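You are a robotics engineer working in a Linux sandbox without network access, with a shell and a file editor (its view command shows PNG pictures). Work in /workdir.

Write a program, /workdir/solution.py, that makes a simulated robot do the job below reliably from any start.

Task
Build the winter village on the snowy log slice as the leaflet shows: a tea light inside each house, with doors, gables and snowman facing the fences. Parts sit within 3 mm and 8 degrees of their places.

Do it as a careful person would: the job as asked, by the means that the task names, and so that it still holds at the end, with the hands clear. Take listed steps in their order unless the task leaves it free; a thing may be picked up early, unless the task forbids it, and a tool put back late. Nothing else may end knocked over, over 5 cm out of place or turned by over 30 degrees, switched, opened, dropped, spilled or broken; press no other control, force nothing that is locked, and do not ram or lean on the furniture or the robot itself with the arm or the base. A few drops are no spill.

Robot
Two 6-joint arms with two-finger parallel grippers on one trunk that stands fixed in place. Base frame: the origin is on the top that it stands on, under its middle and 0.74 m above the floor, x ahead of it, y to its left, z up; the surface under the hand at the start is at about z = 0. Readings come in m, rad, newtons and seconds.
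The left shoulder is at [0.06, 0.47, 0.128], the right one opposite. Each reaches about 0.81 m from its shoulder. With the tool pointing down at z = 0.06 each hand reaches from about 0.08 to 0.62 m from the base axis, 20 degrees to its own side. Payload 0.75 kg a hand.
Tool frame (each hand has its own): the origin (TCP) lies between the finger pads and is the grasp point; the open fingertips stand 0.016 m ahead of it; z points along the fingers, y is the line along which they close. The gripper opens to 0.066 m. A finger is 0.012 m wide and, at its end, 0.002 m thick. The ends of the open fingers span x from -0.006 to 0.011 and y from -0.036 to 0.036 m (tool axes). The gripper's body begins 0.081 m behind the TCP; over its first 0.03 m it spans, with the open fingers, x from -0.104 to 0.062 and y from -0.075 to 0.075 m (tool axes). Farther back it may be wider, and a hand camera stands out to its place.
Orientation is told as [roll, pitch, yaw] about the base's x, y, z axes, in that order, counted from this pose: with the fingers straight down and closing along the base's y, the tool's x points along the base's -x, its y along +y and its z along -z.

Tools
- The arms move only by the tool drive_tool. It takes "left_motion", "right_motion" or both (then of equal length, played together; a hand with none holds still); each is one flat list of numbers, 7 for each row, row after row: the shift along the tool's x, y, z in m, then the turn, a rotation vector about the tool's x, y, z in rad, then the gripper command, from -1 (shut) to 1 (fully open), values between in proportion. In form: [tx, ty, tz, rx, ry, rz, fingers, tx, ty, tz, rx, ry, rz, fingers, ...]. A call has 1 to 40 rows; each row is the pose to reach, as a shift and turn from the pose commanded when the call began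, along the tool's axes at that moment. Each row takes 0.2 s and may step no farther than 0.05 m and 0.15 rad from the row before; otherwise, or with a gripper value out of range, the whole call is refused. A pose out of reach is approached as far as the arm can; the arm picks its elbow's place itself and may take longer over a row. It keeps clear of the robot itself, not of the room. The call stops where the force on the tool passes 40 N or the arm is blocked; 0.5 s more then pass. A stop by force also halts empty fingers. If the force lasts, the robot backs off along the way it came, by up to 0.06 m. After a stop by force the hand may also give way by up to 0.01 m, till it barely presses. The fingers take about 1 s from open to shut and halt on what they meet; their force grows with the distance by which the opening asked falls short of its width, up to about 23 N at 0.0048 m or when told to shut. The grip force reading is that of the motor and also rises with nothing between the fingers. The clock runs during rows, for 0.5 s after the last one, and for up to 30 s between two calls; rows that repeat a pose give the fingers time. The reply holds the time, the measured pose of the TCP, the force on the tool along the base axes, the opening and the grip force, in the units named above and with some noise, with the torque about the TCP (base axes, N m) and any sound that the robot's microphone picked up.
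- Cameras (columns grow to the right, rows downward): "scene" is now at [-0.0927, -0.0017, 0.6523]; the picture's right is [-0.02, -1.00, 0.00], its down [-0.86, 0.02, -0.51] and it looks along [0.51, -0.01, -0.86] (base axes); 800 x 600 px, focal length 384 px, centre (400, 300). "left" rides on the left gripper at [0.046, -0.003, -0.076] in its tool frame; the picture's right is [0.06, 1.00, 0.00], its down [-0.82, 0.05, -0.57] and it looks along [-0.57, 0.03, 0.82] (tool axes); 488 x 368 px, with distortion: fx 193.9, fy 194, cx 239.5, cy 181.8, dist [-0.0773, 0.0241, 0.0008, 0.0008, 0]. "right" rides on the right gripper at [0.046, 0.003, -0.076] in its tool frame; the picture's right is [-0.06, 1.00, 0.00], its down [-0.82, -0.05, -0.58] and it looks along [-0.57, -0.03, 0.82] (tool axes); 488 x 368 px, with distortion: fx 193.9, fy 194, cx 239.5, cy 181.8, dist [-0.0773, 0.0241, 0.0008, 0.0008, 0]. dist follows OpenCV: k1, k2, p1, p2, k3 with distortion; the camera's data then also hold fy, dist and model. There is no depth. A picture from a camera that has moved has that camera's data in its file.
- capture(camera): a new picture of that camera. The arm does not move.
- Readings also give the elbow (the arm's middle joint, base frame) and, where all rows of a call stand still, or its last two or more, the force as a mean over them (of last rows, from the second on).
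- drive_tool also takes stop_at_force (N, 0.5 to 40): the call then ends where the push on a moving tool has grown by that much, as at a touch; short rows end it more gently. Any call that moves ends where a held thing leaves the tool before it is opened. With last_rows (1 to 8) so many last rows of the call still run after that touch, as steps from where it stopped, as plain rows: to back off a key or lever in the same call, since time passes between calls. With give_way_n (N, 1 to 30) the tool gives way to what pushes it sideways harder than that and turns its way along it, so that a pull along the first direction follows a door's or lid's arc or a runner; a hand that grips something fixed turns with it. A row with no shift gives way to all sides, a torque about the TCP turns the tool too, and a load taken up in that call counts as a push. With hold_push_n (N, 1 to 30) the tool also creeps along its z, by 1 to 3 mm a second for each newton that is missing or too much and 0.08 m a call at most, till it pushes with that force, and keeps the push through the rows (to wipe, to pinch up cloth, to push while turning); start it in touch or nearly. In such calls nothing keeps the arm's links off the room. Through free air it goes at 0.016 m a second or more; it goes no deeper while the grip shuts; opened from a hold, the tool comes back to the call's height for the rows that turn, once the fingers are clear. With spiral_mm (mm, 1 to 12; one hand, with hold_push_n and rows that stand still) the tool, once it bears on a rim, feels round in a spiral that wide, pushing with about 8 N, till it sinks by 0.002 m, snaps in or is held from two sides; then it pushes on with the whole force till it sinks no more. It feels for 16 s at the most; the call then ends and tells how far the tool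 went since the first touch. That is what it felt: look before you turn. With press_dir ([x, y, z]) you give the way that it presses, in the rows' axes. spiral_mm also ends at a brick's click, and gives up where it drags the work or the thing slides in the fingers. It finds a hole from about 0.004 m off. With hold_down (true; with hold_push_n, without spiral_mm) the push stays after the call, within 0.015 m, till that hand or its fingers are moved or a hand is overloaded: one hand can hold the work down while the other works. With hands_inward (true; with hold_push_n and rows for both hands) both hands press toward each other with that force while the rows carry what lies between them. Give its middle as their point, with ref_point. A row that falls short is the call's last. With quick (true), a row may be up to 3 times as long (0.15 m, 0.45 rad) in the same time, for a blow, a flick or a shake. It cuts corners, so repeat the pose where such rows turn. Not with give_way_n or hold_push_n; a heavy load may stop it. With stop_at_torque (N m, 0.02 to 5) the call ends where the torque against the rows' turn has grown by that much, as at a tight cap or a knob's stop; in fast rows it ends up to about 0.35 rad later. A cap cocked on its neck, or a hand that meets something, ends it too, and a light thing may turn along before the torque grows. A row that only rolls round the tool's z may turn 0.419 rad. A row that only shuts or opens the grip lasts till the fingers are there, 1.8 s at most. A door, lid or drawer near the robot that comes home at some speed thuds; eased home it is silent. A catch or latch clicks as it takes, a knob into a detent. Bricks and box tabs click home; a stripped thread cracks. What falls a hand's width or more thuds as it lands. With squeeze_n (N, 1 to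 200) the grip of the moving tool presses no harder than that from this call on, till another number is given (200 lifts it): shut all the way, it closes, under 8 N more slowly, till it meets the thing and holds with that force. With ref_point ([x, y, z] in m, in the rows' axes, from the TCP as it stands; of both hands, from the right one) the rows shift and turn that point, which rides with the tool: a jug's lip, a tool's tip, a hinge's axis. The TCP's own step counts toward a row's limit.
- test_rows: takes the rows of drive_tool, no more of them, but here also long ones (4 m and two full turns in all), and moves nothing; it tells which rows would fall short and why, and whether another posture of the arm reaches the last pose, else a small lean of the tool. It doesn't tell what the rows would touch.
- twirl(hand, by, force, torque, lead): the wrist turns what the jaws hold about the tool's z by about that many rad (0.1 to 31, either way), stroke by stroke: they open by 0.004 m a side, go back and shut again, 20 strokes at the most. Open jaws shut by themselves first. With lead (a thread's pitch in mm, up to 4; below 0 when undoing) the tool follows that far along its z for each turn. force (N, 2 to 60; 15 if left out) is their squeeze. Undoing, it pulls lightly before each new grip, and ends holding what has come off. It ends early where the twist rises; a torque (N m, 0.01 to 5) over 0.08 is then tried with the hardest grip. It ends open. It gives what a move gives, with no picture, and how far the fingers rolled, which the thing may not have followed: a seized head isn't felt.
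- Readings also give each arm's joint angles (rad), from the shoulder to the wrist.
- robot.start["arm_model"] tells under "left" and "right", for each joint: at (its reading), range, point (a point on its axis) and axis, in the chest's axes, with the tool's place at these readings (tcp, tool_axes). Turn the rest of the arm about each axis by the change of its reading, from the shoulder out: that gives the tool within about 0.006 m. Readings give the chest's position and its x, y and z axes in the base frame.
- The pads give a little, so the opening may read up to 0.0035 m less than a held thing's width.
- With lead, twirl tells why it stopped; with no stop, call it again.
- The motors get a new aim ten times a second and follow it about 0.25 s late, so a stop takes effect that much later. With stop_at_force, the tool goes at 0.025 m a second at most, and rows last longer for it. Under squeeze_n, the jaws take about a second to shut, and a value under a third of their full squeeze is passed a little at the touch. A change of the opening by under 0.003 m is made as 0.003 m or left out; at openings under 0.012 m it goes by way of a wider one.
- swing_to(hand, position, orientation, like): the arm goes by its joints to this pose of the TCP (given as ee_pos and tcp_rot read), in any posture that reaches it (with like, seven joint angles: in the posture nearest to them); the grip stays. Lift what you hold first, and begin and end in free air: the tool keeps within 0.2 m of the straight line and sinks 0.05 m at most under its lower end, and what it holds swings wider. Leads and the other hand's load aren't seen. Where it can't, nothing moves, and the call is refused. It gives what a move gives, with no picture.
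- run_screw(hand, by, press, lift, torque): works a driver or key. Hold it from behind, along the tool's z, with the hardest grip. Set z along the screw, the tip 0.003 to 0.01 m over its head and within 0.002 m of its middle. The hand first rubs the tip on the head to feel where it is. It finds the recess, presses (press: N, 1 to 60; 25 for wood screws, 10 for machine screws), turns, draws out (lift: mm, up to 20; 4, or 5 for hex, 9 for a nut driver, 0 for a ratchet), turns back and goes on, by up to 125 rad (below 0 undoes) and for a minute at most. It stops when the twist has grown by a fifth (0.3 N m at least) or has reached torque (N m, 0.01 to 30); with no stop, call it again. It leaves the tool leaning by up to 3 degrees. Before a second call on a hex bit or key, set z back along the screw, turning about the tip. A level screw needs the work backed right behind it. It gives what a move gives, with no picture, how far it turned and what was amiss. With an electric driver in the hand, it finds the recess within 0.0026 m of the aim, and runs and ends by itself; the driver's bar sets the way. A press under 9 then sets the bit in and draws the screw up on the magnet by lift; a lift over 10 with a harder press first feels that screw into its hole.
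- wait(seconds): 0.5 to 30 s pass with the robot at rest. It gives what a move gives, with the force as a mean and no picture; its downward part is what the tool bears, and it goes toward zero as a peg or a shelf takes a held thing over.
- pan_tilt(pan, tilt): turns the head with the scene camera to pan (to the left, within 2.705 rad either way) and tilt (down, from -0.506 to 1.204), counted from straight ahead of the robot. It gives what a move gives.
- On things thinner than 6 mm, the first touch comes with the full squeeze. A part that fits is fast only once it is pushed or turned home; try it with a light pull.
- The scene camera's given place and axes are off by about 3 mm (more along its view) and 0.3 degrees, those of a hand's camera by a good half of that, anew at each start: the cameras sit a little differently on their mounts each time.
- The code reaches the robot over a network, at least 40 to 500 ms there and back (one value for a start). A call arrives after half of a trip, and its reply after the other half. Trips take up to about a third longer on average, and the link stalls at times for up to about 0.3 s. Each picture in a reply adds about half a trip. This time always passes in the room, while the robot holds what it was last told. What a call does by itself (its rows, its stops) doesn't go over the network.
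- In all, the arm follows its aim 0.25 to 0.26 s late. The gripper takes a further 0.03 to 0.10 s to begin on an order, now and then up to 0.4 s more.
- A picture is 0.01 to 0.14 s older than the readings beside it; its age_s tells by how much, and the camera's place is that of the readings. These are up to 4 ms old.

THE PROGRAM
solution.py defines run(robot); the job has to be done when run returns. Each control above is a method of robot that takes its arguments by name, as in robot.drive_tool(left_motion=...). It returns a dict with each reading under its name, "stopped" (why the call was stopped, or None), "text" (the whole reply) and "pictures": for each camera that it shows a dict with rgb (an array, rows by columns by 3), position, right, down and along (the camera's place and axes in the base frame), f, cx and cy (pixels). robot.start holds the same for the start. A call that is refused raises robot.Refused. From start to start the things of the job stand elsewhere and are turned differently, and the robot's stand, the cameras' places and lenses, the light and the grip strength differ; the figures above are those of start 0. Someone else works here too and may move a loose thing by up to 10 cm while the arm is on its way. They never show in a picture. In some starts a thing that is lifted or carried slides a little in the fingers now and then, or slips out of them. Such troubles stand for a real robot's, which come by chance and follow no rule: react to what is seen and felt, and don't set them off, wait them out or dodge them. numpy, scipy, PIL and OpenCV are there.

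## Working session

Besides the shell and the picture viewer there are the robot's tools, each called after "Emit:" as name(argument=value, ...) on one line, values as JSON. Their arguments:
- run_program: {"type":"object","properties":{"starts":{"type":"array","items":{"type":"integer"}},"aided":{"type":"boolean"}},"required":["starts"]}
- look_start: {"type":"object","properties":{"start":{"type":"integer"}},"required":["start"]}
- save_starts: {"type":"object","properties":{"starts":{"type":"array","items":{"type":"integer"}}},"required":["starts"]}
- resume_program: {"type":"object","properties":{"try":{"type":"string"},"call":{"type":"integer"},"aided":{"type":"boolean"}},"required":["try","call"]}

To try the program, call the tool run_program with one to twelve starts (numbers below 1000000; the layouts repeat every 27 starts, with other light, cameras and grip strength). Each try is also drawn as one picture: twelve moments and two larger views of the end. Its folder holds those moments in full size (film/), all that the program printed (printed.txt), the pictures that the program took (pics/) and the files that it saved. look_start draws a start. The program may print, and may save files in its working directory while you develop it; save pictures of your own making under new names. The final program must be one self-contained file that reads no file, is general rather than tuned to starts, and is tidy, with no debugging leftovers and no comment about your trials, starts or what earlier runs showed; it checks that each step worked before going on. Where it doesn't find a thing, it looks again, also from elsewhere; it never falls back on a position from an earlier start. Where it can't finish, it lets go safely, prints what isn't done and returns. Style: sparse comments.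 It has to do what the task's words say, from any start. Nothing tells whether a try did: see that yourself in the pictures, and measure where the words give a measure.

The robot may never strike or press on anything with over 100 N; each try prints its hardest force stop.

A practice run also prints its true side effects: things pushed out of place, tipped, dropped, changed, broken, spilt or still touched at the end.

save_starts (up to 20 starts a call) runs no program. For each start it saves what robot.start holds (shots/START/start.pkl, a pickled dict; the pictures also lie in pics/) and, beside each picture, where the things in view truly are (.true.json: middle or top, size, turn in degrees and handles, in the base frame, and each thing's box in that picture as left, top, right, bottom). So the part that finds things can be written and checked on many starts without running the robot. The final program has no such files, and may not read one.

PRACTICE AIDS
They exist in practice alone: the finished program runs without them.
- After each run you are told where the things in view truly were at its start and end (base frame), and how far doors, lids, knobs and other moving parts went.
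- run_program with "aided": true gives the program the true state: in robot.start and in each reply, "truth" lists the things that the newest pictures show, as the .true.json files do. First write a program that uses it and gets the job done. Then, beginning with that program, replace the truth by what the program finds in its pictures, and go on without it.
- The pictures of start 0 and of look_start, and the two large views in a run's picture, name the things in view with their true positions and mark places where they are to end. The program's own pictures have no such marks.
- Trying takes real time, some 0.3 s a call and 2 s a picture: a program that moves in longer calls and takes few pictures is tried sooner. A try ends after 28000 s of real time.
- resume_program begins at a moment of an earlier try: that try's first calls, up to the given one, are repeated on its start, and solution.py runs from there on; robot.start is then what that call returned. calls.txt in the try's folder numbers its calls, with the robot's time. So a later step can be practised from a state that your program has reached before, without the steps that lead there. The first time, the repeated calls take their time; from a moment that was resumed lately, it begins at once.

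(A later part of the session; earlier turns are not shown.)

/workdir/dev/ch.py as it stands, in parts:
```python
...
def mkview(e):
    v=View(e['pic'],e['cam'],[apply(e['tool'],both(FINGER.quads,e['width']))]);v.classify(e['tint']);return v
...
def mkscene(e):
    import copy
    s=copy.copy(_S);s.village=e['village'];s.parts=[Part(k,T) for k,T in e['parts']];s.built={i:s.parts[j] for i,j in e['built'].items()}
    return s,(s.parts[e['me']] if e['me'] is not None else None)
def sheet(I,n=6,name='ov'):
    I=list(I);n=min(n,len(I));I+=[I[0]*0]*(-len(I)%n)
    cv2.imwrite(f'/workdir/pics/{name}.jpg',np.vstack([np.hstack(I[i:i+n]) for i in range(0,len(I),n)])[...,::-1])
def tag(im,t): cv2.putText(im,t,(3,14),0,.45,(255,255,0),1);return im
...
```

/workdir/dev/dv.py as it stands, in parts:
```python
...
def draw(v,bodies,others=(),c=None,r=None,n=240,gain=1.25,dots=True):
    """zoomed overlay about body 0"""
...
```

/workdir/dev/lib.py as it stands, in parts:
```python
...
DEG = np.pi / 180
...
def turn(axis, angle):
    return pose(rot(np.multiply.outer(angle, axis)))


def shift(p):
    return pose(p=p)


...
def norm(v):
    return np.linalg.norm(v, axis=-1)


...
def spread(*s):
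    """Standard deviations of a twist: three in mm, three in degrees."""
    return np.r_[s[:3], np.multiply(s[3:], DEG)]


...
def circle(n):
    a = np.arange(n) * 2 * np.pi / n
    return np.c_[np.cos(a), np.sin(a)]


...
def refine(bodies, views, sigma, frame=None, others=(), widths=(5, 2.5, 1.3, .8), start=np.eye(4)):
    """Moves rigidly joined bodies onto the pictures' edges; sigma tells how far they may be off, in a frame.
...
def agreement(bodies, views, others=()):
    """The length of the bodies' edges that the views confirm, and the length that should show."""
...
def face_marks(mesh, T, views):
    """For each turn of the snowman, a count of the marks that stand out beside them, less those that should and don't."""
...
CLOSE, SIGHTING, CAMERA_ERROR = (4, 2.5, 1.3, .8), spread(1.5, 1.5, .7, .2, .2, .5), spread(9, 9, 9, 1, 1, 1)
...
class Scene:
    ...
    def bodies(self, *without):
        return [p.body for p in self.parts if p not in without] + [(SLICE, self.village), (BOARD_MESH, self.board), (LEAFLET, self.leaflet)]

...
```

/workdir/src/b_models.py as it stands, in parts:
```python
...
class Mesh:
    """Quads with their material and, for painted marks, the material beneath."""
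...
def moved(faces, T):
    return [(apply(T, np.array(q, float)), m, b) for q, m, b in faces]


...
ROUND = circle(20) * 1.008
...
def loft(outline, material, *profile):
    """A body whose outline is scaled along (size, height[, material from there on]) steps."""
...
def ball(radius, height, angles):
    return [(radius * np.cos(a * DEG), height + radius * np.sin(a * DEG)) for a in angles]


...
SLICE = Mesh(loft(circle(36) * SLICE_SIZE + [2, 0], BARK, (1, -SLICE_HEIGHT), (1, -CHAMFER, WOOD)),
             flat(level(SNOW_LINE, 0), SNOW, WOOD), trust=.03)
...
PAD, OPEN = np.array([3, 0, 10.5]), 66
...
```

```bash
cd /workdir; cat src/d_arm.py | sed -n 60,223p; cat src/f_grasp.py
```

```text
    return pose(u @ v, np.array(picture['position']) * 1000)


class Arm:
    def __init__(self, robot, name):
        self.robot, self.name, self.side = robot, name, 1 if name == 'left' else -1
        self.shoulder = np.array([60, 470 * self.side, 128.1])
        self.errors, self.tint = np.zeros(len(CALIBRATION_SPREAD)), None
        self.opening, self.held, self.awkward = OPEN, None, []
        self.read(robot.start)
        self.mount = inv(forward(self.shoulder, self.q)) @ camera_pose(robot.start['pictures'][name])
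        self.aim = self.q - sag(self.q)

    def read(self, reply):
        R = Rotation.from_euler('xyz', reply[self.name + '_tcp_rot']).as_matrix() @ POINTING_DOWN
        exact = inverse(self.shoulder, pose(R, np.array(reply[self.name + '_ee_pos']) * 1000))
        q = np.delete(reply[self.name + '_joint angles'], 2) * [-self.side, 1, 1, -self.side, 1, -self.side]
        self.q = exact if abs(exact - q).max() < .005 else q
        self.width, self.push = reply[self.name + '_grip_width'] * 1000, reply[self.name + '_wrist_force'][2]

    def tool(self, q=None, errors=None):
        """Where the tool truly is at these joint readings."""
        errors = self.errors if errors is None else errors
        return forward(self.shoulder + errors[12:15], (self.q if q is None else q) + errors[:6])

    def camera(self, q=None, errors=None):
        errors = self.errors if errors is None else errors
        return self.tool(q, errors) @ self.mount @ from_twist(errors[6:12])

    def joints(self, T, least_leeway=0):
        q = wrap(inverse(self.shoulder + self.errors[12:15], T) - self.errors[:6])
        return np.where(leeway(q)[..., None] > least_leeway, q, np.nan)

    def calibrate(self, sightings):
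        """Fits the errors of the joints and the mount to sightings: readings, the camera's true pose, and how well that is known."""
        q, T, seen = (np.array(a) for a in zip(*sightings))
        doubt = np.linalg.inv(seen / 4 + np.diag(spread(99, 99, 99, 30, 30, 30) ** -2)) + np.diag(spread(.7, .7, .7, .2, .2, .2) ** 2)
        back, weight = inv(T), np.linalg.inv(np.linalg.cholesky(doubt))

        def misfit(errors):
            off = back @ self.camera(q, errors)
            off = np.c_[off[:, :3, 3], Rotation.from_matrix(off[:, :3, :3]).as_rotvec()]
            return np.r_[(weight @ off[..., None]).ravel(), errors / CALIBRATION_SPREAD]

        fit = least_squares(misfit, self.errors, loss='soft_l1', f_scale=1.5, x_scale=CALIBRATION_SPREAD)
        self.errors = fit.x
        note('cal', self.name, fit.x[:6] / DEG, fit.x[6:9], fit.x[12:], 'res', norm(fit.fun[:-15].reshape(-1, 6)))

    def slack(self):
        """How far each joint's aim pulls ahead of it."""
        return self.aim + sag(self.q) - self.q

    def send(self, aims, touching=False, **options):
        """Plays joint aims as rows of the tool. In free air, what the joints then read corrects the reckoned aim."""
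        before, trail = self.q, np.r_[[self.aim], aims]
        for first in range(0, len(aims), 40):
            part = aims[first:first + 40]
            steps = inv(forward(self.shoulder, self.aim)) @ forward(self.shoulder, part)
            rows = np.c_[steps[:, :3, 3] / 1000, Rotation.from_matrix(steps[:, :3, :3]).as_rotvec(),
                         np.full(len(part), 2 * self.opening / OPEN - 1)]
            try:
                reply = self.robot.drive_tool(**{self.name + '_motion': rows.ravel().tolist()}, **options)
            except self.robot.Refused as refusal:
                raise Setback(str(refusal)) from None
            self.read(reply)
            self.aim = part[-1]
            if reply['stopped'] or 'out of reach' in reply['text']:
                self.aim = self.q
                raise Setback(reply['stopped'] or 'a pose is out of reach')
        if self.held and self.width < 1:
            raise Setback(f'the {self.held.kind} has slipped out')
        if not touching:
            if norm(reply[self.name + '_wrist_force']) > 18:
                raise Setback('the hand has met something')
            limit, way = friction(self.q), np.sign(trail[-1] - trail[-3:][0])
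            miss = np.where(way * (self.q - before) > .002, way * limit, np.clip(self.slack(), -limit, limit)) - self.slack()
            chance = JITTER * (2 if abs(self.q - before).max() < .2 else .5)
            self.aim = self.aim + miss - .6 * np.clip(miss, -chance, chance)

    def follow(self, way, step=40, rest=1, **options):
        """Moves through joint readings, leading each joint by its friction."""
        if not np.isfinite(way).all():
            raise Setback('a pose is out of reach')
        aims, before, lead = [self.aim], self.q, np.clip(self.slack(), -friction(self.q), friction(self.q))
        for q in way:
            turned = np.where(abs(q - before) > .0006, np.sign(q - before) * friction(q), lead)
            if abs(turned - lead).max() > .015:
                aims.append(before + .8 * turned - sag(before))
            before, lead = q, turned
            for count in range(1, 200):
                stretch = np.linspace(aims[-1], q + lead - sag(q), count + 1)
                T = forward(self.shoulder, stretch)
                hops = inv(T[:-1]) @ T[1:]
                if norm(hops[:, :3, 3]).max() < step and Rotation.from_matrix(hops[:, :3, :3]).magnitude().max() < .14:
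                    break
            aims += list(stretch[1:])
        self.send(np.array(aims[1:] + aims[-1:] * rest), **options)

    def glide(self, T, step=12, **options):
        """Moves the tool straight to a pose."""
        start = self.tool()
        change = twist(inv(start) @ T)
        way = self.joints(start @ from_twist(np.linspace(0, 1, 2 + int(norm(change[:3]) / 30))[1:, None] * change), -.035)
        if not abs(way - self.q).max() < 1:
            raise Setback('a pose is out of reach')
        self.follow(way, step, **options)

    def jacobian(self, at):
        T = self.tool(self.q + np.r_[np.zeros((1, 6)), 1e-5 * np.eye(6)])
        return offset(T[0], T[1:], at).T / 1e-5

    def settle(self, goal, at, tolerance, tries=5, hovering=False):
        """Brings a point of the tool to where the goal has it, with those joints that spoil least by their jitter.
        When hovering, the shoulder is left to close the gap later. Returns the error that is left."""
        for tried in range(tries + 1):
            J, error = self.jacobian(at) / tolerance[:, None], offset(self.tool(), goal, at) / tolerance
            options = []
            for used in itertools.product((False, True), repeat=6):
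                used, change = np.array(used), np.zeros(6)
                free = used | (np.arange(6) == 1) & hovering
                change[free] = np.linalg.lstsq(J[:, free], error, rcond=None)[0]
                left = error - J @ change
                options.append((left @ left + ((J * JITTER * used) ** 2).sum() + .05 * used.sum(), change * used, left))
            left, change = options[0][2], min(options, key=lambda o: o[0])[1]
            note('settle', left * tolerance / spread(1, 1, 1, 1, 1, 1), change * 1000, self.slack() * 1000)
            if max(norm(left[:2]), abs(left[2:]).max()) < 1 or not change.any() or tried == tries:
                return left * tolerance
            self.follow([self.q + change], 12, rest=0)

    def lower(self, foot, height, depth, force, shakes=()):
        """Lowers a point of the tool to a height and on till it bears with this force, shaking it where it bears early.
        The shoulder alone closes the gap; farther down the wrist keeps the way straight."""
        J = self.jacobian(foot)[:3]
        drop, sink = SHOULDER / -J[2, 1], np.linalg.lstsq(J * (SHOULDER + WRIST_PITCH), -Z, rcond=None)[0]
        reached = height - point(self.tool(), foot)[2]
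        rim = self.aim - self.slack() + friction(self.q) * SHOULDER - reached * drop
        lead = np.sign(sink) * friction(self.q) * WRIST_PITCH
        step = np.clip(force * (J[2, 1] / 500) ** 2, 1.5, 4)
        asked, stuck, shakes = max(reached, 0) + .5, False, list(shakes)
        for _ in range(18):
            asked += 0 if stuck else step
            aim = rim + (asked * sink + lead if reached > 2.5 else asked * drop)
            rows = aim + shakes.pop(0) * SHAKE if stuck else np.linspace(self.aim, aim, 2 + int(max(asked - reached, 0) / 5))[1:]
            self.send(np.r_[rows, [aim]], touching=True)
            before, reached = reached, height - point(self.tool(), foot)[2]
            stuck = self.push > force * (1 if reached - before < step / 2 else 1.6) or asked - reached > 3 + 2 * step
            note('lower', len(rows), asked, reached, self.push, stuck, point(self.tool(), foot)[:2])
            if reached > depth + 1.5 or stuck and (reached > max(depth - 2, 4.5) or not shakes):
                break
        self.send((self.aim - self.slack())[None], touching=True)

    def grip(self, opening, **options):
        self.opening = min(opening, OPEN)
        self.send(self.aim[None], touching=True, **options)

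    def pointing_down(self, x, y, z):
        return self.joints(shift([x, y * self.side, z]) @ pose(POINTING_DOWN))

    def looking(self, target, distance, heading, pitch):
        """The tool's pose from which the camera sees the target just beyond the fingertips."""
        T = turn(Z, heading) @ turn(Y, -pitch) @ pose(POINTING_DOWN)
        return shift(target) @ T @ shift(-self.mount[:3, 3] - np.multiply.outer(distance, unit(Z - .25 * X)))


# ---------------------------------------------------------------- grasps

# Into how many equal positions a full turn divides, the squeeze in N, and the tool's best lean and its latitude in degrees.
HANDLING = {'light': (24, 12, 0, 22), 'house': (1, 14, 0, 22), 'roof': (2, 14, 0, 22), 'tower': (4, 14, 12, 22),
            'spire': (4, 14, 0, 22), 'fir': (24, 6, 37, 14), 'lamp': (24, 12, 30, 14), 'snowman': (1, 12, 12, 22),
            'fence': (2, 12, 12, 18)}

# Height of the pads, width, first heading and step between headings of the jaws, least and greatest lean, and a cost.
TRUNK = (8, 16, 0, 15, 82, 180, 6)
GRIPS = {
    'light': [(19.5, 35, 0, 15, 0, 45, 0), (10, 35, 0, 15, 0, 120, 3)],
    'house': [(34, 48, 0, 90, 0, 45, 0), (25, 48, 0, 90, 0, 180, 1)],
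    'roof': [(15, 51, 90, 180, 0, 180, 0), (10, 58.6, 0, 180, 0, 180, 6)],
    'tower': [(66, 26, 0, 90, 0, 60, 0), (45, 26, 0, 90, 0, 180, 1)],
    'spire': [(8.5, 29, 0, 90, 0, 120, 0), (24, 15.5, 0, 90, 0, 120, 9)],
    'green fir': [(28, 35, 0, 15, 0, 120, 0), TRUNK],
    'teal fir': [(27, 28, 0, 15, 0, 120, 0), TRUNK],
    'lamp': [(62, 16, 0, 15, 0, 120, 0)],
    'snowman': [(23.5, 25.4, 0, 15, 0, 120, 0), (46, 18.6, 0, 15, 0, 45, 1.5)],
    'fence': [(21, 56, 0, 180, 0, 120, 0), (24, 4, 90, 180, 0, 180, 6)],
}

# How far from upright a part rests on its side, where that is not a right angle.
LYING = {'fir': 104, 'snowman': 97, 'spire': 107}
APPROACH = 45


class Part:
    def __init__(self, kind, T):
        self.kind, self.family, self.mesh, self.T = kind, kind.split()[-1], MESHES[kind], T
        self.symmetry, self.squeeze, self.lean, self.latitude = HANDLING[self.family]
        self.round = self.symmetry == 24 or kind == 'snowman'
        self.faint = self.family in ('fir', 'lamp', 'snowman', 'fence')
        self.views, self.rested, self.oriented, self.doubts = [], [], self.symmetry > 1, 0
        self.in_hand, self.holds, self.width, self.step = None, [], 0, None

    @property
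    def body(self):
        return self.mesh, self.T

    @property
    def centre(self):
        return point(self.T, self.mesh.centre)

    @property
    def upright(self):
        return self.T[2, 2] > .9995

    def grasps(self):
        """The tool's poses in the part's frame, the widths held and their costs. What lies may be taken by the very tips."""
        found = [(turn(Z, heading * DEG) @ shift(height * Z) @ turn(Y, -lean * DEG) @ pose(POINTING_DOWN) @ shift(-PAD - short * Z),
                  width, cost + .8 * short)
                 for height, width, first, step, least, most, cost in GRIPS.get(self.kind) or GRIPS[self.family]
                 for heading in range(first, 360, step) for lean in np.arange(-most, most + 1, 7.5) if abs(lean) >= least
                 for short in ((0, 5) if self.T[2, 2] < .5 else (0,))]
        return (np.array(a) for a in zip(*found))

    def blindness(self, grasps):
        """A cost for grasps in which the hand's camera sees the foot less well, or the snowman's nose is hidden or touched."""
        lean = np.arctan2(-grasps[:, 2, 0], -grasps[:, 2, 2]) / DEG
        off, end_on = abs(lean - self.lean), (self.mesh.centre[2] / 16) ** 2 * np.exp(-((lean + 26) / 16) ** 2)
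        nose = 1.5 * (1 + grasps[:, 0, 0]) + 8 * grasps[:, 0, 1] ** 6
        return (off / self.latitude) ** 2 / (1 + off / 50) + end_on + nose * (self.family == 'snowman')


def differ(A, B, part):
    """Whether two poses of a part are too far apart for one plan."""
    change = offset(np.eye(4), inv(A) @ B, part.mesh.centre)
    return norm(change[:3]) > 8 or norm(change[3:6 - part.round]) > 9 * DEG


def posture_cost(arm, T, relief):
    """How awkward each of the tool's poses is, with the way to it, and the joints for it."""
    cost, q = np.full(len(T), np.inf), np.full((len(T), 6), np.nan)
    ok = np.flatnonzero((T[:, 2, 2] < -.45) & (abs(T[:, 2, 1]) < .75))
    if len(ok):
        q[ok], back = arm.joints(T[ok]), arm.joints(backed(T[ok], APPROACH))
        near = np.minimum(leeway(q[ok]), leeway(back) + .05)
        bent = np.minimum(q[ok, 2], back[:, 2]) - ELBOW_BEND
        cost[ok] = (3 * (1 + T[ok, 2, 2]) + 2 * T[ok, 2, 1] ** 2 + 4 * np.exp(-near / .08) + 12 * np.exp(-(bent - .28) / .1)
                    + 3 * np.exp(-(q[ok, 4] - .25) / .2) + .05 * q[ok, 5] ** 2)
        cost[ok] += sum(2.5 * np.exp(-(norm(q[ok] - failed) / .4) ** 2) for failed in arm.awkward)
        cost[ok[~(abs(back - q[ok]).max(1) < .7)]] = np.inf
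        outer = np.flatnonzero((cost < np.inf) & (abs(T[:, 0, 3] - 340) > 100))
        cost[outer[relief.clearance(apply(backed(T[outer], APPROACH), HAND.corners), 8) < 6]] = np.inf
    return cost, q


def openings(arm, q, widths, relief, spares):
    """A cost for how tight each posture is, and the best opening for it."""
    costs, barred = [], relief.clearance(apply(backed(arm.tool(np.nan_to_num(q)), APPROACH), HAND_POINTS), 8) < 6
    for spare in spares:
        spare = np.minimum(spare, OPEN - widths)
        room = relief.room(arm, q, widths + spare, .5)
        costs.append((np.where(barred | (room < 0), np.inf, 5 / (1 + abs(room)) + 12 / spare), widths + spare))
    costs = np.array(costs)
    return costs[costs[:, 0].argmin(0), :, np.arange(len(q))].T


class Plan:
    """The cheapest way for one of the arms to take a part, or to keep its hold, and bring it to one of the targets."""

    def __init__(self, arms, part, targets, extra, relief, limit, final=False):
        self.cost, self.part, self.arm, self.final = limit, part, None, final
        care = 1 if final else .2
        if part.in_hand is not None:
            arm, grasp = next(arm for arm in arms if arm.held is part), inv(part.in_hand)[None]
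            width = np.array([min(arm.width + 1, OPEN - 2)])
            self.deliver(arm, grasp, width, width, care * part.blindness(grasp), targets, extra, relief.shrunk())
            return
        grasps, widths, own = part.grasps()
        tips = apply(part.T @ grasps, both(FINGER_TIP, widths + 8))
        own = own + care * part.blindness(grasps) + 6 * np.exp(-np.maximum(tips[..., 2] - relief.height(tips), 0).min(1) / 2)
        for arm in arms:
            cost, q = posture_cost(arm, part.T @ grasps, relief)
            ok = np.flatnonzero(cost + own < self.cost)
            tight, opening = openings(arm, q[ok], widths[ok], relief, (8, 12, 22))
            cost = (cost + own)[ok] + tight
            ok, cost, opening = (a[cost < self.cost] for a in (ok, cost, opening))
            self.deliver(arm, grasps[ok], widths[ok], opening, cost, targets, extra, relief)

    def deliver(self, arm, grasps, widths, opening, cost, targets, extra, relief):
        there, q = posture_cost(arm, (targets[:, None] @ grasps).reshape(-1, 4, 4), relief)
        total = (there.reshape(len(targets), len(grasps)) + cost + extra[:, None]).ravel()
        order = np.argsort(total)[:4000]
        for batch in np.array_split(order, 1 + len(order) // 150):
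            if not len(batch) or total[batch[0]] + 1.2 >= self.cost:
                break
            tight, release = openings(arm, q[batch], widths[batch % len(grasps)], relief, (6, 9, 14))
            i = (total[batch] + tight).argmin()
            if total[batch[i]] + tight[i] < self.cost:
                target, n = divmod(batch[i], len(grasps))
                self.cost, self.arm, self.target = total[batch[i]] + tight[i], arm, targets[target]
                self.grasp, self.width, self.opening, self.release = grasps[n], widths[n], opening[n], release[i]


def free_spots(relief, clutter, radius, count):
    """Level, empty places on either side, well apart and within easy reach, and a cost for each."""
    heights = relief.heights
    steps = cv2.morphologyEx(heights, cv2.MORPH_GRADIENT, np.ones((3, 3))) > 1
    space = cv2.distanceTransform(np.uint8(~steps & (heights <= BOARD_HEIGHT)), cv2.DIST_L2, 5).ravel() * relief.CELL
    taken = cv2.distanceTransform(np.uint8(heights <= RACK_HEIGHT), cv2.DIST_L2, 5).ravel() * relief.CELL
    spots = level(np.mgrid[100:560:10, -480:481:10].reshape(2, -1).T, 0)
    spots[:, 2], at = relief.height(spots), relief.index(spots)
    reach = np.hypot(spots[:, 0] - 60, abs(spots[:, 1]) - 470)
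    cost = np.where(space[at] > radius + 6, ((reach - 340) / 110) ** 2 + 6 * np.exp(-(taken[at] - radius) / 25), np.inf)
    cost += .1 * cKDTree(clutter[:, :2]).query_ball_point(spots[:, :2], radius + 25, return_length=True)
    kept, open_ = [], cost < np.inf
    for side in (1, -1) * count:
        here = open_ & (spots[:, 1] * side > 0)
        if here.any():
            kept.append(np.where(here, cost, np.inf).argmin())
            open_ &= norm(spots - spots[kept[-1]]) > 85
    return spots[kept], cost[kept]


def prospects(arms, part, poses, relief):
    """How awkward it would be to take a part from each of these poses so that it can then be stood up."""
    grasps, _, own = Part(part.kind, poses[0]).grasps()
    ok = (grasps[:, 2, 2] < -.45) & (apply(grasps, HAND.corners)[..., 2].min(1) > 8)
    tools, own = (poses[:, None] @ grasps[ok]).reshape(-1, 4, 4), (own + .6 * part.blindness(grasps))[ok]
    cost = np.minimum(*[posture_cost(arm, tools, relief)[0] for arm in arms])
    ok = np.flatnonzero(cost < np.inf)
    cost[ok[relief.clearance(apply(tools[ok], HAND.corners), 8) < 4]] = np.inf
    return np.min(cost.reshape(len(poses), -1) + own, 1, initial=20)


def resting_poses(arms, part, relief, clutter):
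    """Where and how a part can be set down to be taken anew, and the cost that is then still to come."""
    attitudes = [np.eye(4)] * (part.family not in ('lamp', 'fence'))
    if part.T[2, 2] < .5 or not attitudes:
        rolled = np.arctan2(part.T[2, 1], -part.T[2, 0]) * part.round
        attitudes += [turn(Y, LYING.get(part.family, 90) * DEG) @ turn(Z, rolled + k * np.pi / 2)
                      for k in range(0, 4, 1 + (part.symmetry == 2))]
    poses, costs = [], []
    for attitude in attitudes:
        corners, standing = apply(attitude, part.mesh.corners), attitude[2, 2] > .5
        middle = point(attitude, part.mesh.centre) * [1, 1, 0] + corners[:, 2].min() * Z
        spots, cost = free_spots(relief, clutter, norm((corners - middle)[:, :2]).max(), 5 if standing else 3)
        poses.append((shift(spots)[:, None] @ turn(Z, np.arange(18) * 20 * DEG) @ shift(-middle) @ attitude).reshape(-1, 4, 4))
        costs.append(np.repeat(cost, 18) + (6 if standing else 17 + prospects(arms, part, poses[-1], relief)))
    poses = np.concatenate(poses)
    in_vain = sum((norm(poses[:, :3, 3] - T[:3, 3]) < 150) & (poses[:, :3, 2] @ T[:3, 2] > .85) for T in part.rested if T[2, 2] < .5)
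    return poses, np.concatenate(costs) + 8 * in_vain
```

```bash
cd /workdir; cat dev/dv.py | head -70; cat dev/tw3.py; python dev/pk2.py "022 023 024" snowman 2>&1 | tail -30
```

```text
import pickle,json,glob,time
import lib
from lib import *
from viz import save,grid,lab,camT,start,truth,lastrun
np.set_printoptions(precision=2,suppress=True,linewidth=170)
def mm(T): T=T.copy();T[:3,3]*=1000;return T
def draw(v,bodies,others=(),c=None,r=None,n=240,gain=1.25,dots=True):
    """zoomed overlay about body 0"""
    m,T=bodies[0];P=apply(inv(v.T),point(T,m.centre)[None] if c is None else np.array([c],float))[0]
    uv=v.pixels(P);r=(r or m.radius*1.15)*v.f/max(P[2],20);k=n/2/r
    s=-1 if v.f<300 else 1
    A=np.array([[s*k,0,n/2-s*k*uv[0]],[0,s*k,n/2-s*k*uv[1]]])
    im=np.clip(cv2.warpAffine(v.rgb*(.6+.4*v.free[...,None]),A,(n,n),flags=cv2.INTER_CUBIC)*gain,0,255).astype(np.uint8)
    if dots:
        C=Contour(v,list(bodies),list(others),2)
        if len(C.P):
            w=C.errors(np.eye(4),.8)[3]
            for u,a in zip(C.uv@A[:,:2].T+A[:,2],w): cv2.circle(im,tuple((u*8).astype(int)),7,(0,255,0) if a>.5 else (255,0,255),-1,cv2.LINE_AA,3)
    return im
def show(T): return f"{T[:3,3].round(1)} yaw {yaw_of(T)/DEG:.1f} tilt {tilt_of(T)/DEG:.1f}"
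NAME={'battery tea light':'tea light','red cottage':'red house','blue cottage':'blue house','white chapel':'white house','red gabled roof':'red roof','blue gabled roof':'blue roof','white gabled roof':'white roof','clock tower':'tower','tower spire':'spire','green village fir':'green fir','teal village fir':'teal fir','picket fence':'fence','snowman':'snowman','street lamp':'lamp'}
def tpose(t):
    n=NAME[t['name']];m=MESHES[n]
    return n,shift(np.array(t['centre'])*1e3)@turn(Z,(t['yaw']+90)*DEG)@shift([0,0,-m.centre[2]])
def record(run):
    L=[]
    with open(f'/workdir/runs/{run}/rec.pkl','rb') as f:
        while True:
            try: L.append(pickle.load(f))
            except Exception: return L
class Done(BaseException): pass
class Replay:
    class Refused(Exception): pass
    def __init__(s,run): s.L=record(run);s.start=s.L[0][2];s.i=1
    def __getattr__(s,n):
        def call(**k):
            if s.i>=len(s.L): raise Done('end')
            m,kk,r,dt=s.L[s.i]
            if m!=n: raise Done(f'diverged at {s.i}: {n} vs {m}')
            s.i+=1
            if isinstance(r,str): raise s.Refused(r)
            return r
        return call
class Loose(Replay):
    def capture(s,camera):
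        while s.i<len(s.L) and s.L[s.i][0]!='capture': s.i+=1
        if s.i>=len(s.L): raise Done('end')
        s.i+=1;return s.L[s.i-1][2]
    def drive_tool(s,**k):
        i=s.i
        while i<len(s.L) and s.L[i][0]!='capture': i+=1
        while s.L[i-1][0]=='capture': i-=1
        return s.L[i-1][2]
from ch import *
E=[e for e in pickle.load(open('/workdir/cache/tsf.pk','rb')) if e['kind']=='tower' and e['who'][0]=='check_hold'];lib.note=lambda *a:None
R={}
for e in E:
    s,p=mkscene(e);v=mkview(e);p.holds=[e['as_taken']];p.oriented=True
    pads=e['tool']@shift(PAD);T=e['tool']@e['as_taken']
    T2=refine([(p.mesh,T)],[v],spread(.7,.5,.5,.7,.7,1),pads,s.bodies(p),CLOSE[1:])[0]@T
    R.setdefault(e['run'],[]).append(np.r_[inv(e['tool'])[:3,:3]@(T2[:3,3]-T[:3,3]),twist(inv(pads)@T2@inv(T)@pads)[3:]/DEG,np.divide(*agreement([(p.mesh,T2)],[v],s.bodies(p)))])
A=np.array([r[:3] for r in R.values() if len(r)>2]);print(np.median(A,0).round(2));print(A.std(0).round(2))
```

```bash
cd /workdir; cat dev/pk2.py; python dev/pk2.py 022,023,024 snowman 2>&1 | tail -30; cat > dev/sn8.py <<'E'
from ch import *
E=[e for e in pickle.load(open('/workdir/cache/tsf.pk','rb')) if e['kind']=='snowman' and e['who'][0]=='check_hold'];lib.note=lambda *a:None
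R={}
for e in E: R.setdefault(e['run'],[]).append(e)
I=[];J=[]
for run,es in list(R.items())[::4][:5]:
    e=es[0]
    s,p=mkscene(e);v=mkview(e)
    pads=e['tool']@shift(PAD);T=e['tool']@e['as_taken']
    T2=refine([(p.mesh,T)],[v],spread(.7,.5,.5,.7,.7,1),pads,s.bodies(p),CLOSE[1:])[0]@T
    I.append(tag(draw(v,[(p.mesh,T2)],s.bodies(p),n=380,gain=1.1),e['id']));J.append(draw(v,[(p.mesh,T2)],s.bodies(p),n=380,gain=1.1,dots=False))
sheet(I+J,5)
E
dev/py dev/sn8.py
```

```text
import re,glob,sys,collections,numpy as np
np.set_printoptions(precision=2,suppress=True,linewidth=150)
S=collections.defaultdict(list)
for f in sorted(sum((glob.glob(f'/workdir/runs/{r}*/log.txt') for r in sys.argv[1].split(',')),[])):
    L=[]
    for l in open(f):
        m=re.search(r'PLAN.* (left|right) .*yaw (\S+) tilt (\S+)>$',l)
        if m: arm,yaw,tilt=m[1],float(m[2]),float(m[3])
        m=re.match(r'\[(\d+)\] lower (\d+) (\S+) (\S+) (\S+) (\w+) \[(\S+) (\S+)\]',l)
        if m: L.append((int(m[2]),float(m[4]),float(m[5]),float(m[7]),float(m[8])))
        if '] grip ' in l: L=[]
        m=re.match(r'\[(\d+)\] PECK ([a-z ]+) (\d) \[(.*?)\] \[(.*?)\] (\S+) \[(.*?)\]',l)
        if m:
            o=np.array(m[7].split(),float);c,s=np.cos(np.radians(yaw)),np.sin(np.radians(yaw));R=np.array([[c,s],[-s,c]]);aim=np.array(m[5].split(),float)
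            if o[2]<2.5 and np.hypot(*o[3:5])<4: S[m[2].split()[-1],arm].append(np.r_[R@o[:2],o[2],R@o[3:5],o[5],R@(np.array(L[-1][3:])-aim),L[-1][1]-float(m[6]),tilt])
            if len(sys.argv)>2 and sys.argv[2] in m[2]: print(f.split('/')[-2],m[1],m[3],arm,yaw,tilt,m[4],'|',' '.join(f"{'~' if n>9 else ''}{r:.1f}/{p:.0f}"+(f"{(R@([x,y]-aim)).round(1)}" if n>9 else '') for n,r,p,x,y in L),np.r_[R@o[:2],o[2],R@o[3:5],o[5]].round(1))
            L=[]
for k in sorted(S): v=np.array(S[k]);print(k,len(v),v.mean(0),'sd',v.std(0)[[0,1,5,6,7]])
023_start102 518 0 right 0.4 14.8 0.2 0.3 -0.1 0.5 -0.1 -0.1 | 2.5/3 10.1/0 10.2/5 [-1.7  0.5  0.3 -0.6  1.8  0.4]
023_start104 539 0 right 13.9 15.0 -0.2 0.4 -0.1 0.6 0.3 0.1 | 2.4/2 2.4/4 ~8.8/0[-3.  -1.2] 9.6/2 10.2/6 [-1.1 -0.4  0.1 -0.6  1.7  0.9]
023_start105 658 0 right -0.4 14.4 0.4 -0.1 -0.0 0.4 -0.5 -0.2 | 5.1/0 7.8/0 9.8/3 9.8/5 [-1.3  0.4  0.9 -0.8  2.  -0.2]
023_start106 563 0 right 0.2 7.7 0.7 0.3 -0.1 0.6 0.2 0.1 | 2.3/1 5.5/2 9.9/1 10.0/10 [-0.8 -0.4 -0.1 -0.7  0.6 -0.5]
023_start107 641 0 right 14.8 7.3 0.0 -0.6 0.1 0.7 -0.5 -0.1 | 1.9/3 1.9/6 ~8.8/0[-0.6 -0.5] 10.3/6 [-0.2  0.1 -0.2 -0.4  1.   0.5]
023_start122 484 0 right 14.6 14.8 -0.1 -0.0 0.0 0.2 0.4 0.4 | 2.2/3 2.8/6 ~10.4/1[-1.3  0.3] 10.9/2 11.2/6 [-1.1 -0.3 -0.9 -0.7  1.6  1.2]
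024_start108 508 0 right 0.1 8.3 -0.1 -0.5 0.1 0.2 -0.3 0.1 | 2.6/2 3.5/6 ~8.1/1[-4.8  0.8] 8.8/2 9.2/7 [-5.6  0.7  0.8 -0.6 20.7  3.1]
024_start108 525 0 right -2.9 28.5 -0.0 0.2 -0.0 -0.4 -0.2 -0.0 | 5.0/1 5.4/5 ~6.3/3[-3.3 -3. ] 6.5/5 ~9.6/1[-1.8 -3.8] 10.4/4 [-1.8 -2.9  2.8 -8.   9.7  1.5]
024_start108 538 0 right -5.0 37.8 0.4 0.5 -0.1 1.1 0.0 0.5 | 3.9/0 8.0/2 8.7/2 11.0/6 [-1.5 -0.7 -4.7 -1.6 -0.7 -0.9]
024_start108 655 0 left 0.6 7.4 0.1 -0.1 -0.0 -1.0 0.0 0.3 | 1.8/1 4.8/2 9.7/2 9.8/5 [-0.7 -0.5  0.1  0.8  0.9 -0.3]
024_start109 513 0 right 0.1 14.9 -0.3 -0.2 0.0 -0.1 0.2 0.1 | 2.8/1 2.8/7 ~3.3/5[-8.5  0.8] ~7.8/2[-6.6  0.1] 10.1/3 10.1/6 [-7.8  0.   1.  -3.6 25.6  0. ]
024_start109 526 0 right -0.7 41.0 0.1 0.2 -0.0 -0.1 0.3 0.3 | 5.6/2 6.7/3 6.8/7 ~8.3/4[-1.2  0.2] [-1.2  0.1  1.3 -0.7 -0.4 -0.6]
024_start109 644 0 left -0.2 7.1 0.0 -0.3 -0.1 -0.7 -0.1 0.1 | 4.3/1 7.5/-0 9.9/1 10.0/8 [-0.3 -0.5  0.1  1.   0.9  0.3]
024_start110 563 0 right 0.2 8.3 0.6 0.1 -0.0 0.2 -0.2 0.3 | 2.1/2 4.5/2 9.8/4 10.0/5 [-0.2  0.3  0.3 -0.3  0.3  0.6]
024_start114 560 0 right 14.9 7.7 0.0 0.5 -0.1 0.8 0.1 -0.1 | 2.3/2 5.2/0 10.1/3 10.1/6 [-0.1 -0.3 -0.3 -0.7  0.6  0.6]
024_start119 622 0 right 1.4 7.0 0.6 0.3 -0.1 0.2 -1.1 0.0 | 5.2/0 6.8/1 9.7/2 11.1/10 [ 0.2  0.6  0.2 -1.2  2.7 -3.5]
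024_start131 559 0 right 15.7 14.9 -0.2 0.0 0.0 0.1 0.7 -0.1 | 3.2/0 6.8/2 9.5/2 10.2/9 [-0.4 -0.1  0.  -0.3  0.8  0.7]
024_start134 511 0 right -0.1 7.8 0.6 0.1 -0.0 0.1 -0.5 0.0 | 2.8/3 7.7/1 10.7/2 10.7/6 [-0.4  0.3 -0.1 -0.4  1.2 -0. ]
('fence', 'right') 39 [-0.43  0.08  1.11 -0.74  1.3  -0.14 -0.49  0.12 -0.54  8.65] sd [0.49 0.4  0.26 0.49 0.39]
('fir', 'left') 42 [ 0.55  0.01 -0.24  0.26 -0.15 -0.03  0.48  0.03  0.26 35.37] sd [0.82 0.65 0.91 0.79 0.7 ]
('fir', 'right') 21 [ 0.78  0.1  -0.85 -0.96 -0.14 -0.61  0.74  0.21  0.65 31.39] sd [0.76 0.35 0.86 0.74 0.37]
('house', 'left') 71 [ 0.48  0.    0.02  0.09  0.41  0.03  0.51 -0.04  0.54 15.76] sd [0.47 0.43 0.21 0.49 0.43]
('lamp', 'right') 20 [ 0.6  -0.1  -0.38  0.3   0.62  0.07  0.55 -0.15  0.77 21.37] sd [0.86 0.4  1.45 0.83 0.42]
('light', 'left') 68 [ 0.88 -0.08 -0.97  0.11  0.1   0.13  1.   -0.12  1.41 10.8 ] sd [0.68 0.31 0.38 0.64 0.34]
('light', 'right') 3 [-0.19 -0.2  -0.93  0.35  0.14  0.13 -0.2  -0.15  1.39 22.87] sd [0.13 0.3  0.69 0.12 0.32]
('roof', 'right') 65 [ 0.33 -0.4   1.09  0.25  0.11  0.11  0.39 -0.44 -0.71 16.49] sd [0.91 0.65 0.43 0.91 0.63]
('snowman', 'left') 2 [-0.5  -0.5   0.1   0.9   0.9   0.   -0.5  -0.4  -0.12  7.25] sd [0.2 0.  0.3 0.1 0. ]
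('snowman', 'right') 21 [-0.77 -0.02 -0.13 -0.57  1.07 -0.37 -0.69  0.07  0.2  13.47] sd [0.68 0.34 1.65 0.67 0.36]
('spire', 'right') 21 [-0.04  0.18  0.8  -0.07 -0.01 -0.02  0.44 -0.23 -0.9   9.04] sd [0.72 0.52 0.25 0.51 0.41]
('tower', 'left') 13 [-1.13 -0.26 -0.75 -1.08  2.74  0.28 -1.12 -0.12  1.57 29.28] sd [1.31 0.43 0.38 1.21 0.44]
python3.13: can't open file '/workdir/dev/dev/sn8.py': [Errno 2] No such file or directory
```

View /workdir/pics/ov.jpg

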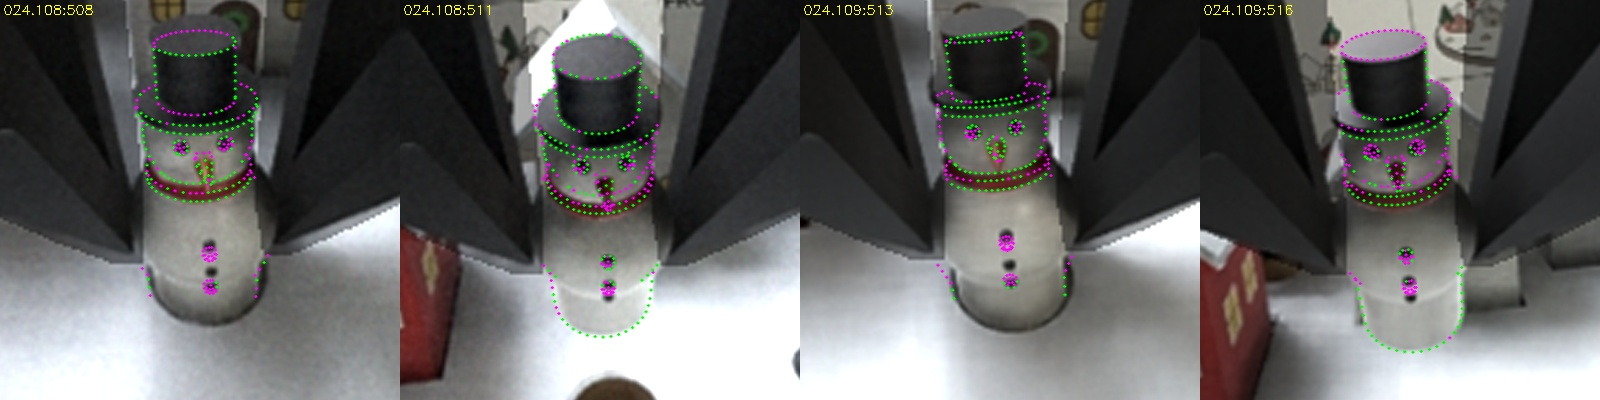

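```bash
cd /workdir; dev/py sn8.py
```

```text
(no output)
```

View /workdir/pics/ov.jpg

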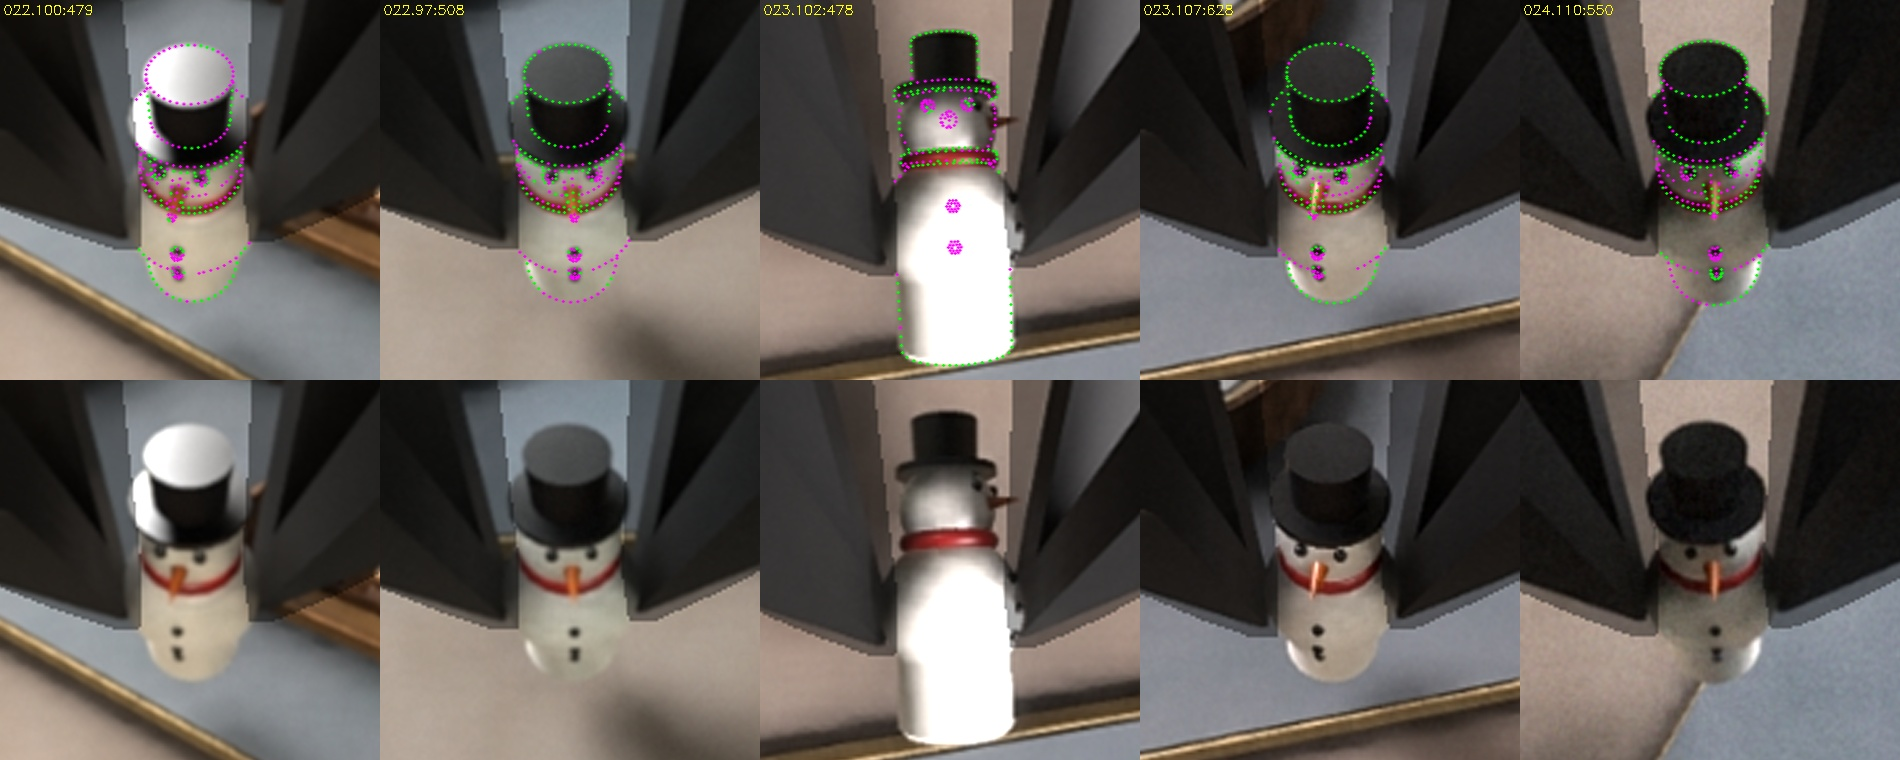

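```bash
cd /workdir; cat > dev/sn9.py <<'E'
from ch import *
lib.note=lambda *a:None
E=[e for e in pickle.load(open('/workdir/cache/tsf.pk','rb')) if e['kind']=='snowman']
print(len(E),set(tuple(e['who'][:2]) for e in E),E[0].keys())
E
dev/py sn9.py; cat dev/sn4.py | head -30; cat dev/cache.py
```

```text
337 {('check_hold', 'insert'), ('look_at', 'inspect'), ('look_at', 'set_down'), ('set_down', 'advance'), ('look_at', 'pick'), ('insert', 'advance'), ('check_hold', 'pick')} dict_keys(['n', 'who', 'arm', 'cam', 'tool', 'q', 'errors', 'width', 'opening', 'tint', 'village', 'parts', 'me', 'built', 'as_taken', 'in_hand', 'cal', 'pic', 'run', 'id', 'kind', 'T'])
from ch import *
E=pickle.load(open('/workdir/cache/snow2.pk','rb'));A=np.arange(-180,180,2.);m=MESHES['snowman'];R=[]
for e in E:
    v=mkview(e);v.depth=e['depth'];d=point(inv(e['T']),v.T[:3,3])
    sc=face_marks(m,e['T']@turn(Z,A*DEG),[v]);near=abs(A)<=12;far=abs(A)>=30
    R.append((unit(d)[0],norm(d),sc[near].max(),A[near][sc[near].argmax()],sc[far].max(),A[far][sc[far].argmax()],e['who'][1]=='inspect'))
R=np.array(R);F=(R[:,0]<-.25)
print('frontal inspect true',np.sort(R[F&(R[:,6]>0),2]).round(1)[:12],'margin',np.sort((R[:,2]-R[:,4])[F&(R[:,6]>0)]).round(1)[:12])
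print('frontal other true',np.sort(R[F&(R[:,6]==0),2]).round(1)[:22])
print('false',np.sort(R[:,4]).round(1)[-12:]);G=R[:,2]>2;print('yaw err',R[G,3].mean(),R[G,3].std(),np.percentile(abs(R[G,3]),[50,90,100]))
for e,r in zip(E,R):
    if '119' in e['id'] or r[4]>1.2 or r[0]<-.25 and r[6] and r[2]<2: print(e['id'],e['who'][1],r.round(1))
# replays a run with its own program and stores the state at every hand picture
import sys,os,pickle,importlib.util,copy,numpy as np
from dv import Replay,Done
run=sys.argv[1];os.makedirs('/tmp/rp',exist_ok=True);os.chdir('/tmp/rp')
sp=importlib.util.spec_from_file_location('prog',f'/workdir/runs/{run}/prog.py');P=importlib.util.module_from_spec(sp);sp.loader.exec_module(P)
R=Replay(run);E=[];P.note=lambda *a:None;P.print=lambda *a:None
hv=P.Job.hand_view
def hand_view(self,arm):
    v=hv(self,arm);f=sys._getframe(1);who=[]
    while f and len(who)<3: who.append(f.f_code.co_name);f=f.f_back
    part=sys._getframe(1).f_locals.get('part') or arm.held;sc=self.scene
    E.append(dict(n=R.i,who=who,arm=arm.name,cam=v.T.copy(),tool=arm.tool(),q=arm.q,errors=arm.errors,width=arm.width,opening=arm.opening,tint=arm.tint,village=sc.village,
      parts=[(p.kind,p.T.copy()) for p in sc.parts],me=sc.parts.index(part) if part in sc.parts else None,built={i:sc.parts.index(p) for i,p in sc.built.items()},
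      as_taken=(part.holds[-1] if part.holds else None) if part else None,in_hand=part.in_hand if part else None,view=v,cal=[a.errors for a in self.arms]))
    if len(E)>20: e=E[-21];e['cam']=e.pop('view').T
    return v
P.Job.hand_view=hand_view
try: P._main(R)
except Done as e: print(e)
for e in E:
    if 'view' in e: e['cam']=e.pop('view').T
    e['pic']=R.L[e['n']-1][2]['pictures'][e['arm']]
os.makedirs('/workdir/cache',exist_ok=True);pickle.dump(E,open(f'/workdir/cache/{run}.pkl','wb'));print(run,len(E),R.i,len(R.L))
```

```bash
cd /workdir; cat > dev/sn9.py <<'E'
from ch import *
lib.note=lambda *a:None
E=[e for e in pickle.load(open('/workdir/cache/tsf.pk','rb')) if e['kind']=='snowman']
P0=dict(fr=9.8,br=12.9,bh=22,sr=8.8,sh=33.8,st=1.3,hr=9,hh=41,mr=9.6,m0=45.2,m1=46.6,tr=6.2,top=56,er=8.8,eh=42.5,ea=23,es=1.2,b1=26.5,b2=21.5,b3=16.5,bo=-.2,bs=1.2,nh=40,nl=14.5,nr=1.5)
def mesh(p):
    g=type('g',(),p)
    def ahead(faces,height,heading=0): return moved(faces,shift(height*Z)@turn(Z,heading*DEG)@turn(Y,-np.pi/2))
    face=ahead(loft(circle(6),ORANGE,(g.nr,7.5),(.4,g.nl)),g.nh)
    for r,h,a,s in [(g.er,g.eh,-g.ea,g.es),(g.er,g.eh,g.ea,g.es)]+[(np.sqrt((g.br+g.bo)**2-(h-g.bh)**2),h,0,g.bs) for h in (g.b1,g.b2,g.b3)]:
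        face+=ahead(loft(circle(6),BLACK,*ball(s,r,(-30,10,60))),h,a)
    a0=-np.arccos(g.fr/g.br)/DEG
    return Mesh(face,loft(ROUND,WHITE,(g.fr,0),*ball(g.br,g.bh,(a0,-12,12,34,50)),(g.sr-1.4,g.sh-g.st,RED),(g.sr,g.sh-.5*g.st),(g.sr,g.sh+.5*g.st),(g.sr-1.6,g.sh+g.st,WHITE),*ball(g.hr,g.hh,(-15,5)),(np.sqrt(g.hr**2-(g.m0-g.hh)**2),g.m0-.05,BLACK),(g.mr,g.m0),(g.mr,g.m1),(g.tr,g.m1+.05),(g.tr,g.top)))
m=mesh(P0);D=[]
for e in E:
    s,p=mkscene(e);v=mkview(e);T=e['T'];O=s.bodies(p)
    if face_marks(m,T[None],[v])[0]<2.5: continue
    T=refine([(m,T)],[v],spread(1,1,1,1,1,3),None,O,CLOSE[1:])[0]@T
    f,d=agreement([(m,T)],[v],O)
    if f/d>.36: v.smooth if 0 else None;D.append([v,T,[b for b in O if norm(b[1][:3,3]-T[:3,3])<90 or b[0] is SLICE],e['who'][1],T])
print(len(D),Counter(d[3] for d in D));D=D[::max(1,len(D)//70)]
def score(m): 
    a=np.sum([agreement([(m,T)],[v],O) for v,T,O,_,_ in D],0);return a[0]/a[1]
p=dict(P0)
for it in range(3):
    for k in p:
        if k=='top': continue
        st=(3 if k=='ea' else .6 if k in('b1','b2','b3','nl','bh','hh') else .3)*(1,.7,.5)[it];xs=p[k]+st*np.arange(-2,3)
        sc=[score(mesh({**p,k:x})) for x in xs];p[k]=round(float(xs[np.argmax(sc)]),2);print(k,p[k],np.round(sc,3),flush=True) if it==2 else None
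    m=mesh(p)
    for d in D: d[1]=refine([(m,d[4])],[d[0]],spread(1,1,1,1,1,3),None,d[2],CLOSE[1:])[0]@d[4]
    print(it,score(m),p,flush=True)
E
time dev/py sn9.py
```

```text
158 Counter({'pick': 61, 'insert': 47, 'inspect': 44, 'advance': 5, 'set_down': 1})
0 0.5851266712188695 {'fr': 9.5, 'br': 13.2, 'bh': 22.0, 'sr': 9.4, 'sh': 33.5, 'st': 1.0, 'hr': 9.6, 'hh': 42.2, 'mr': 9.6, 'm0': 45.2, 'm1': 47.2, 'tr': 6.2, 'top': 56, 'er': 8.2, 'eh': 41.9, 'ea': 23.0, 'es': 0.6, 'b1': 26.5, 'b2': 20.3, 'b3': 17.1, 'bo': -0.2, 'bs': 0.6, 'nh': 39.7, 'nl': 13.3, 'nr': 1.2}
1 0.6022221236626285 {'fr': 9.71, 'br': 13.2, 'bh': 22.0, 'sr': 9.61, 'sh': 33.71, 'st': 1.0, 'hr': 9.81, 'hh': 42.2, 'mr': 9.6, 'm0': 45.41, 'm1': 47.2, 'tr': 6.2, 'top': 56, 'er': 7.78, 'eh': 41.48, 'ea': 20.9, 'es': 0.18, 'b1': 26.08, 'b2': 20.3, 'b3': 17.1, 'bo': -0.2, 'bs': 0.18, 'nh': 39.28, 'nl': 12.88, 'nr': 0.99}
fr 9.86 [0.6 0.6 0.6 0.6 0.6]
br 13.05 [0.6 0.6 0.6 0.6 0.6]
bh 21.7 [0.6 0.6 0.6 0.6 0.6]
sr 9.61 [0.59 0.6  0.6  0.6  0.6 ]
sh 33.56 [0.6 0.6 0.6 0.6 0.6]
st 0.85 [0.59 0.6  0.6  0.6  0.6 ]
hr 9.81 [0.6  0.6  0.6  0.6  0.59]
hh 42.5 [0.6 0.6 0.6 0.6 0.6]
mr 9.6 [0.58 0.6  0.6  0.6  0.6 ]
m0 45.41 [0.6 0.6 0.6 0.6 0.6]
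m1 47.2 [0.6 0.6 0.6 0.6 0.6]
tr 6.35 [0.59 0.6  0.6  0.6  0.6 ]
er 7.48 [0.6 0.6 0.6 0.6 0.6]
eh 41.18 [0.6 0.6 0.6 0.6 0.6]
ea 17.9 [0.6 0.6 0.6 0.6 0.6]
es -0.12 [0.6 0.6 0.6 0.6 0.6]
b1 25.78 [0.6 0.6 0.6 0.6 0.6]
b2 20.0 [0.6 0.6 0.6 0.6 0.6]
b3 17.4 [0.6 0.6 0.6 0.6 0.6]
bo -0.5 [0.61 0.6  0.6  0.6  0.6 ]
bs 0.03 [0.61 0.61 0.61 0.6  0.6 ]
nh 39.13 [0.61 0.61 0.61 0.61 0.61]
nl 12.88 [0.61 0.61 0.61 0.61 0.61]
nr 0.99 [0.61 0.61 0.61 0.61 0.61]
2 0.6093668754767148 {'fr': 9.86, 'br': 13.05, 'bh': 21.7, 'sr': 9.61, 'sh': 33.56, 'st': 0.85, 'hr': 9.81, 'hh': 42.5, 'mr': 9.6, 'm0': 45.41, 'm1': 47.2, 'tr': 6.35, 'top': 56, 'er': 7.48, 'eh': 41.18, 'ea': 17.9, 'es': -0.12, 'b1': 25.78, 'b2': 20.0, 'b3': 17.4, 'bo': -0.5, 'bs': 0.03, 'nh': 39.13, 'nl': 12.88, 'nr': 0.99}
real	1m5.099s
user	1m4.682s
sys	0m1.052s
```

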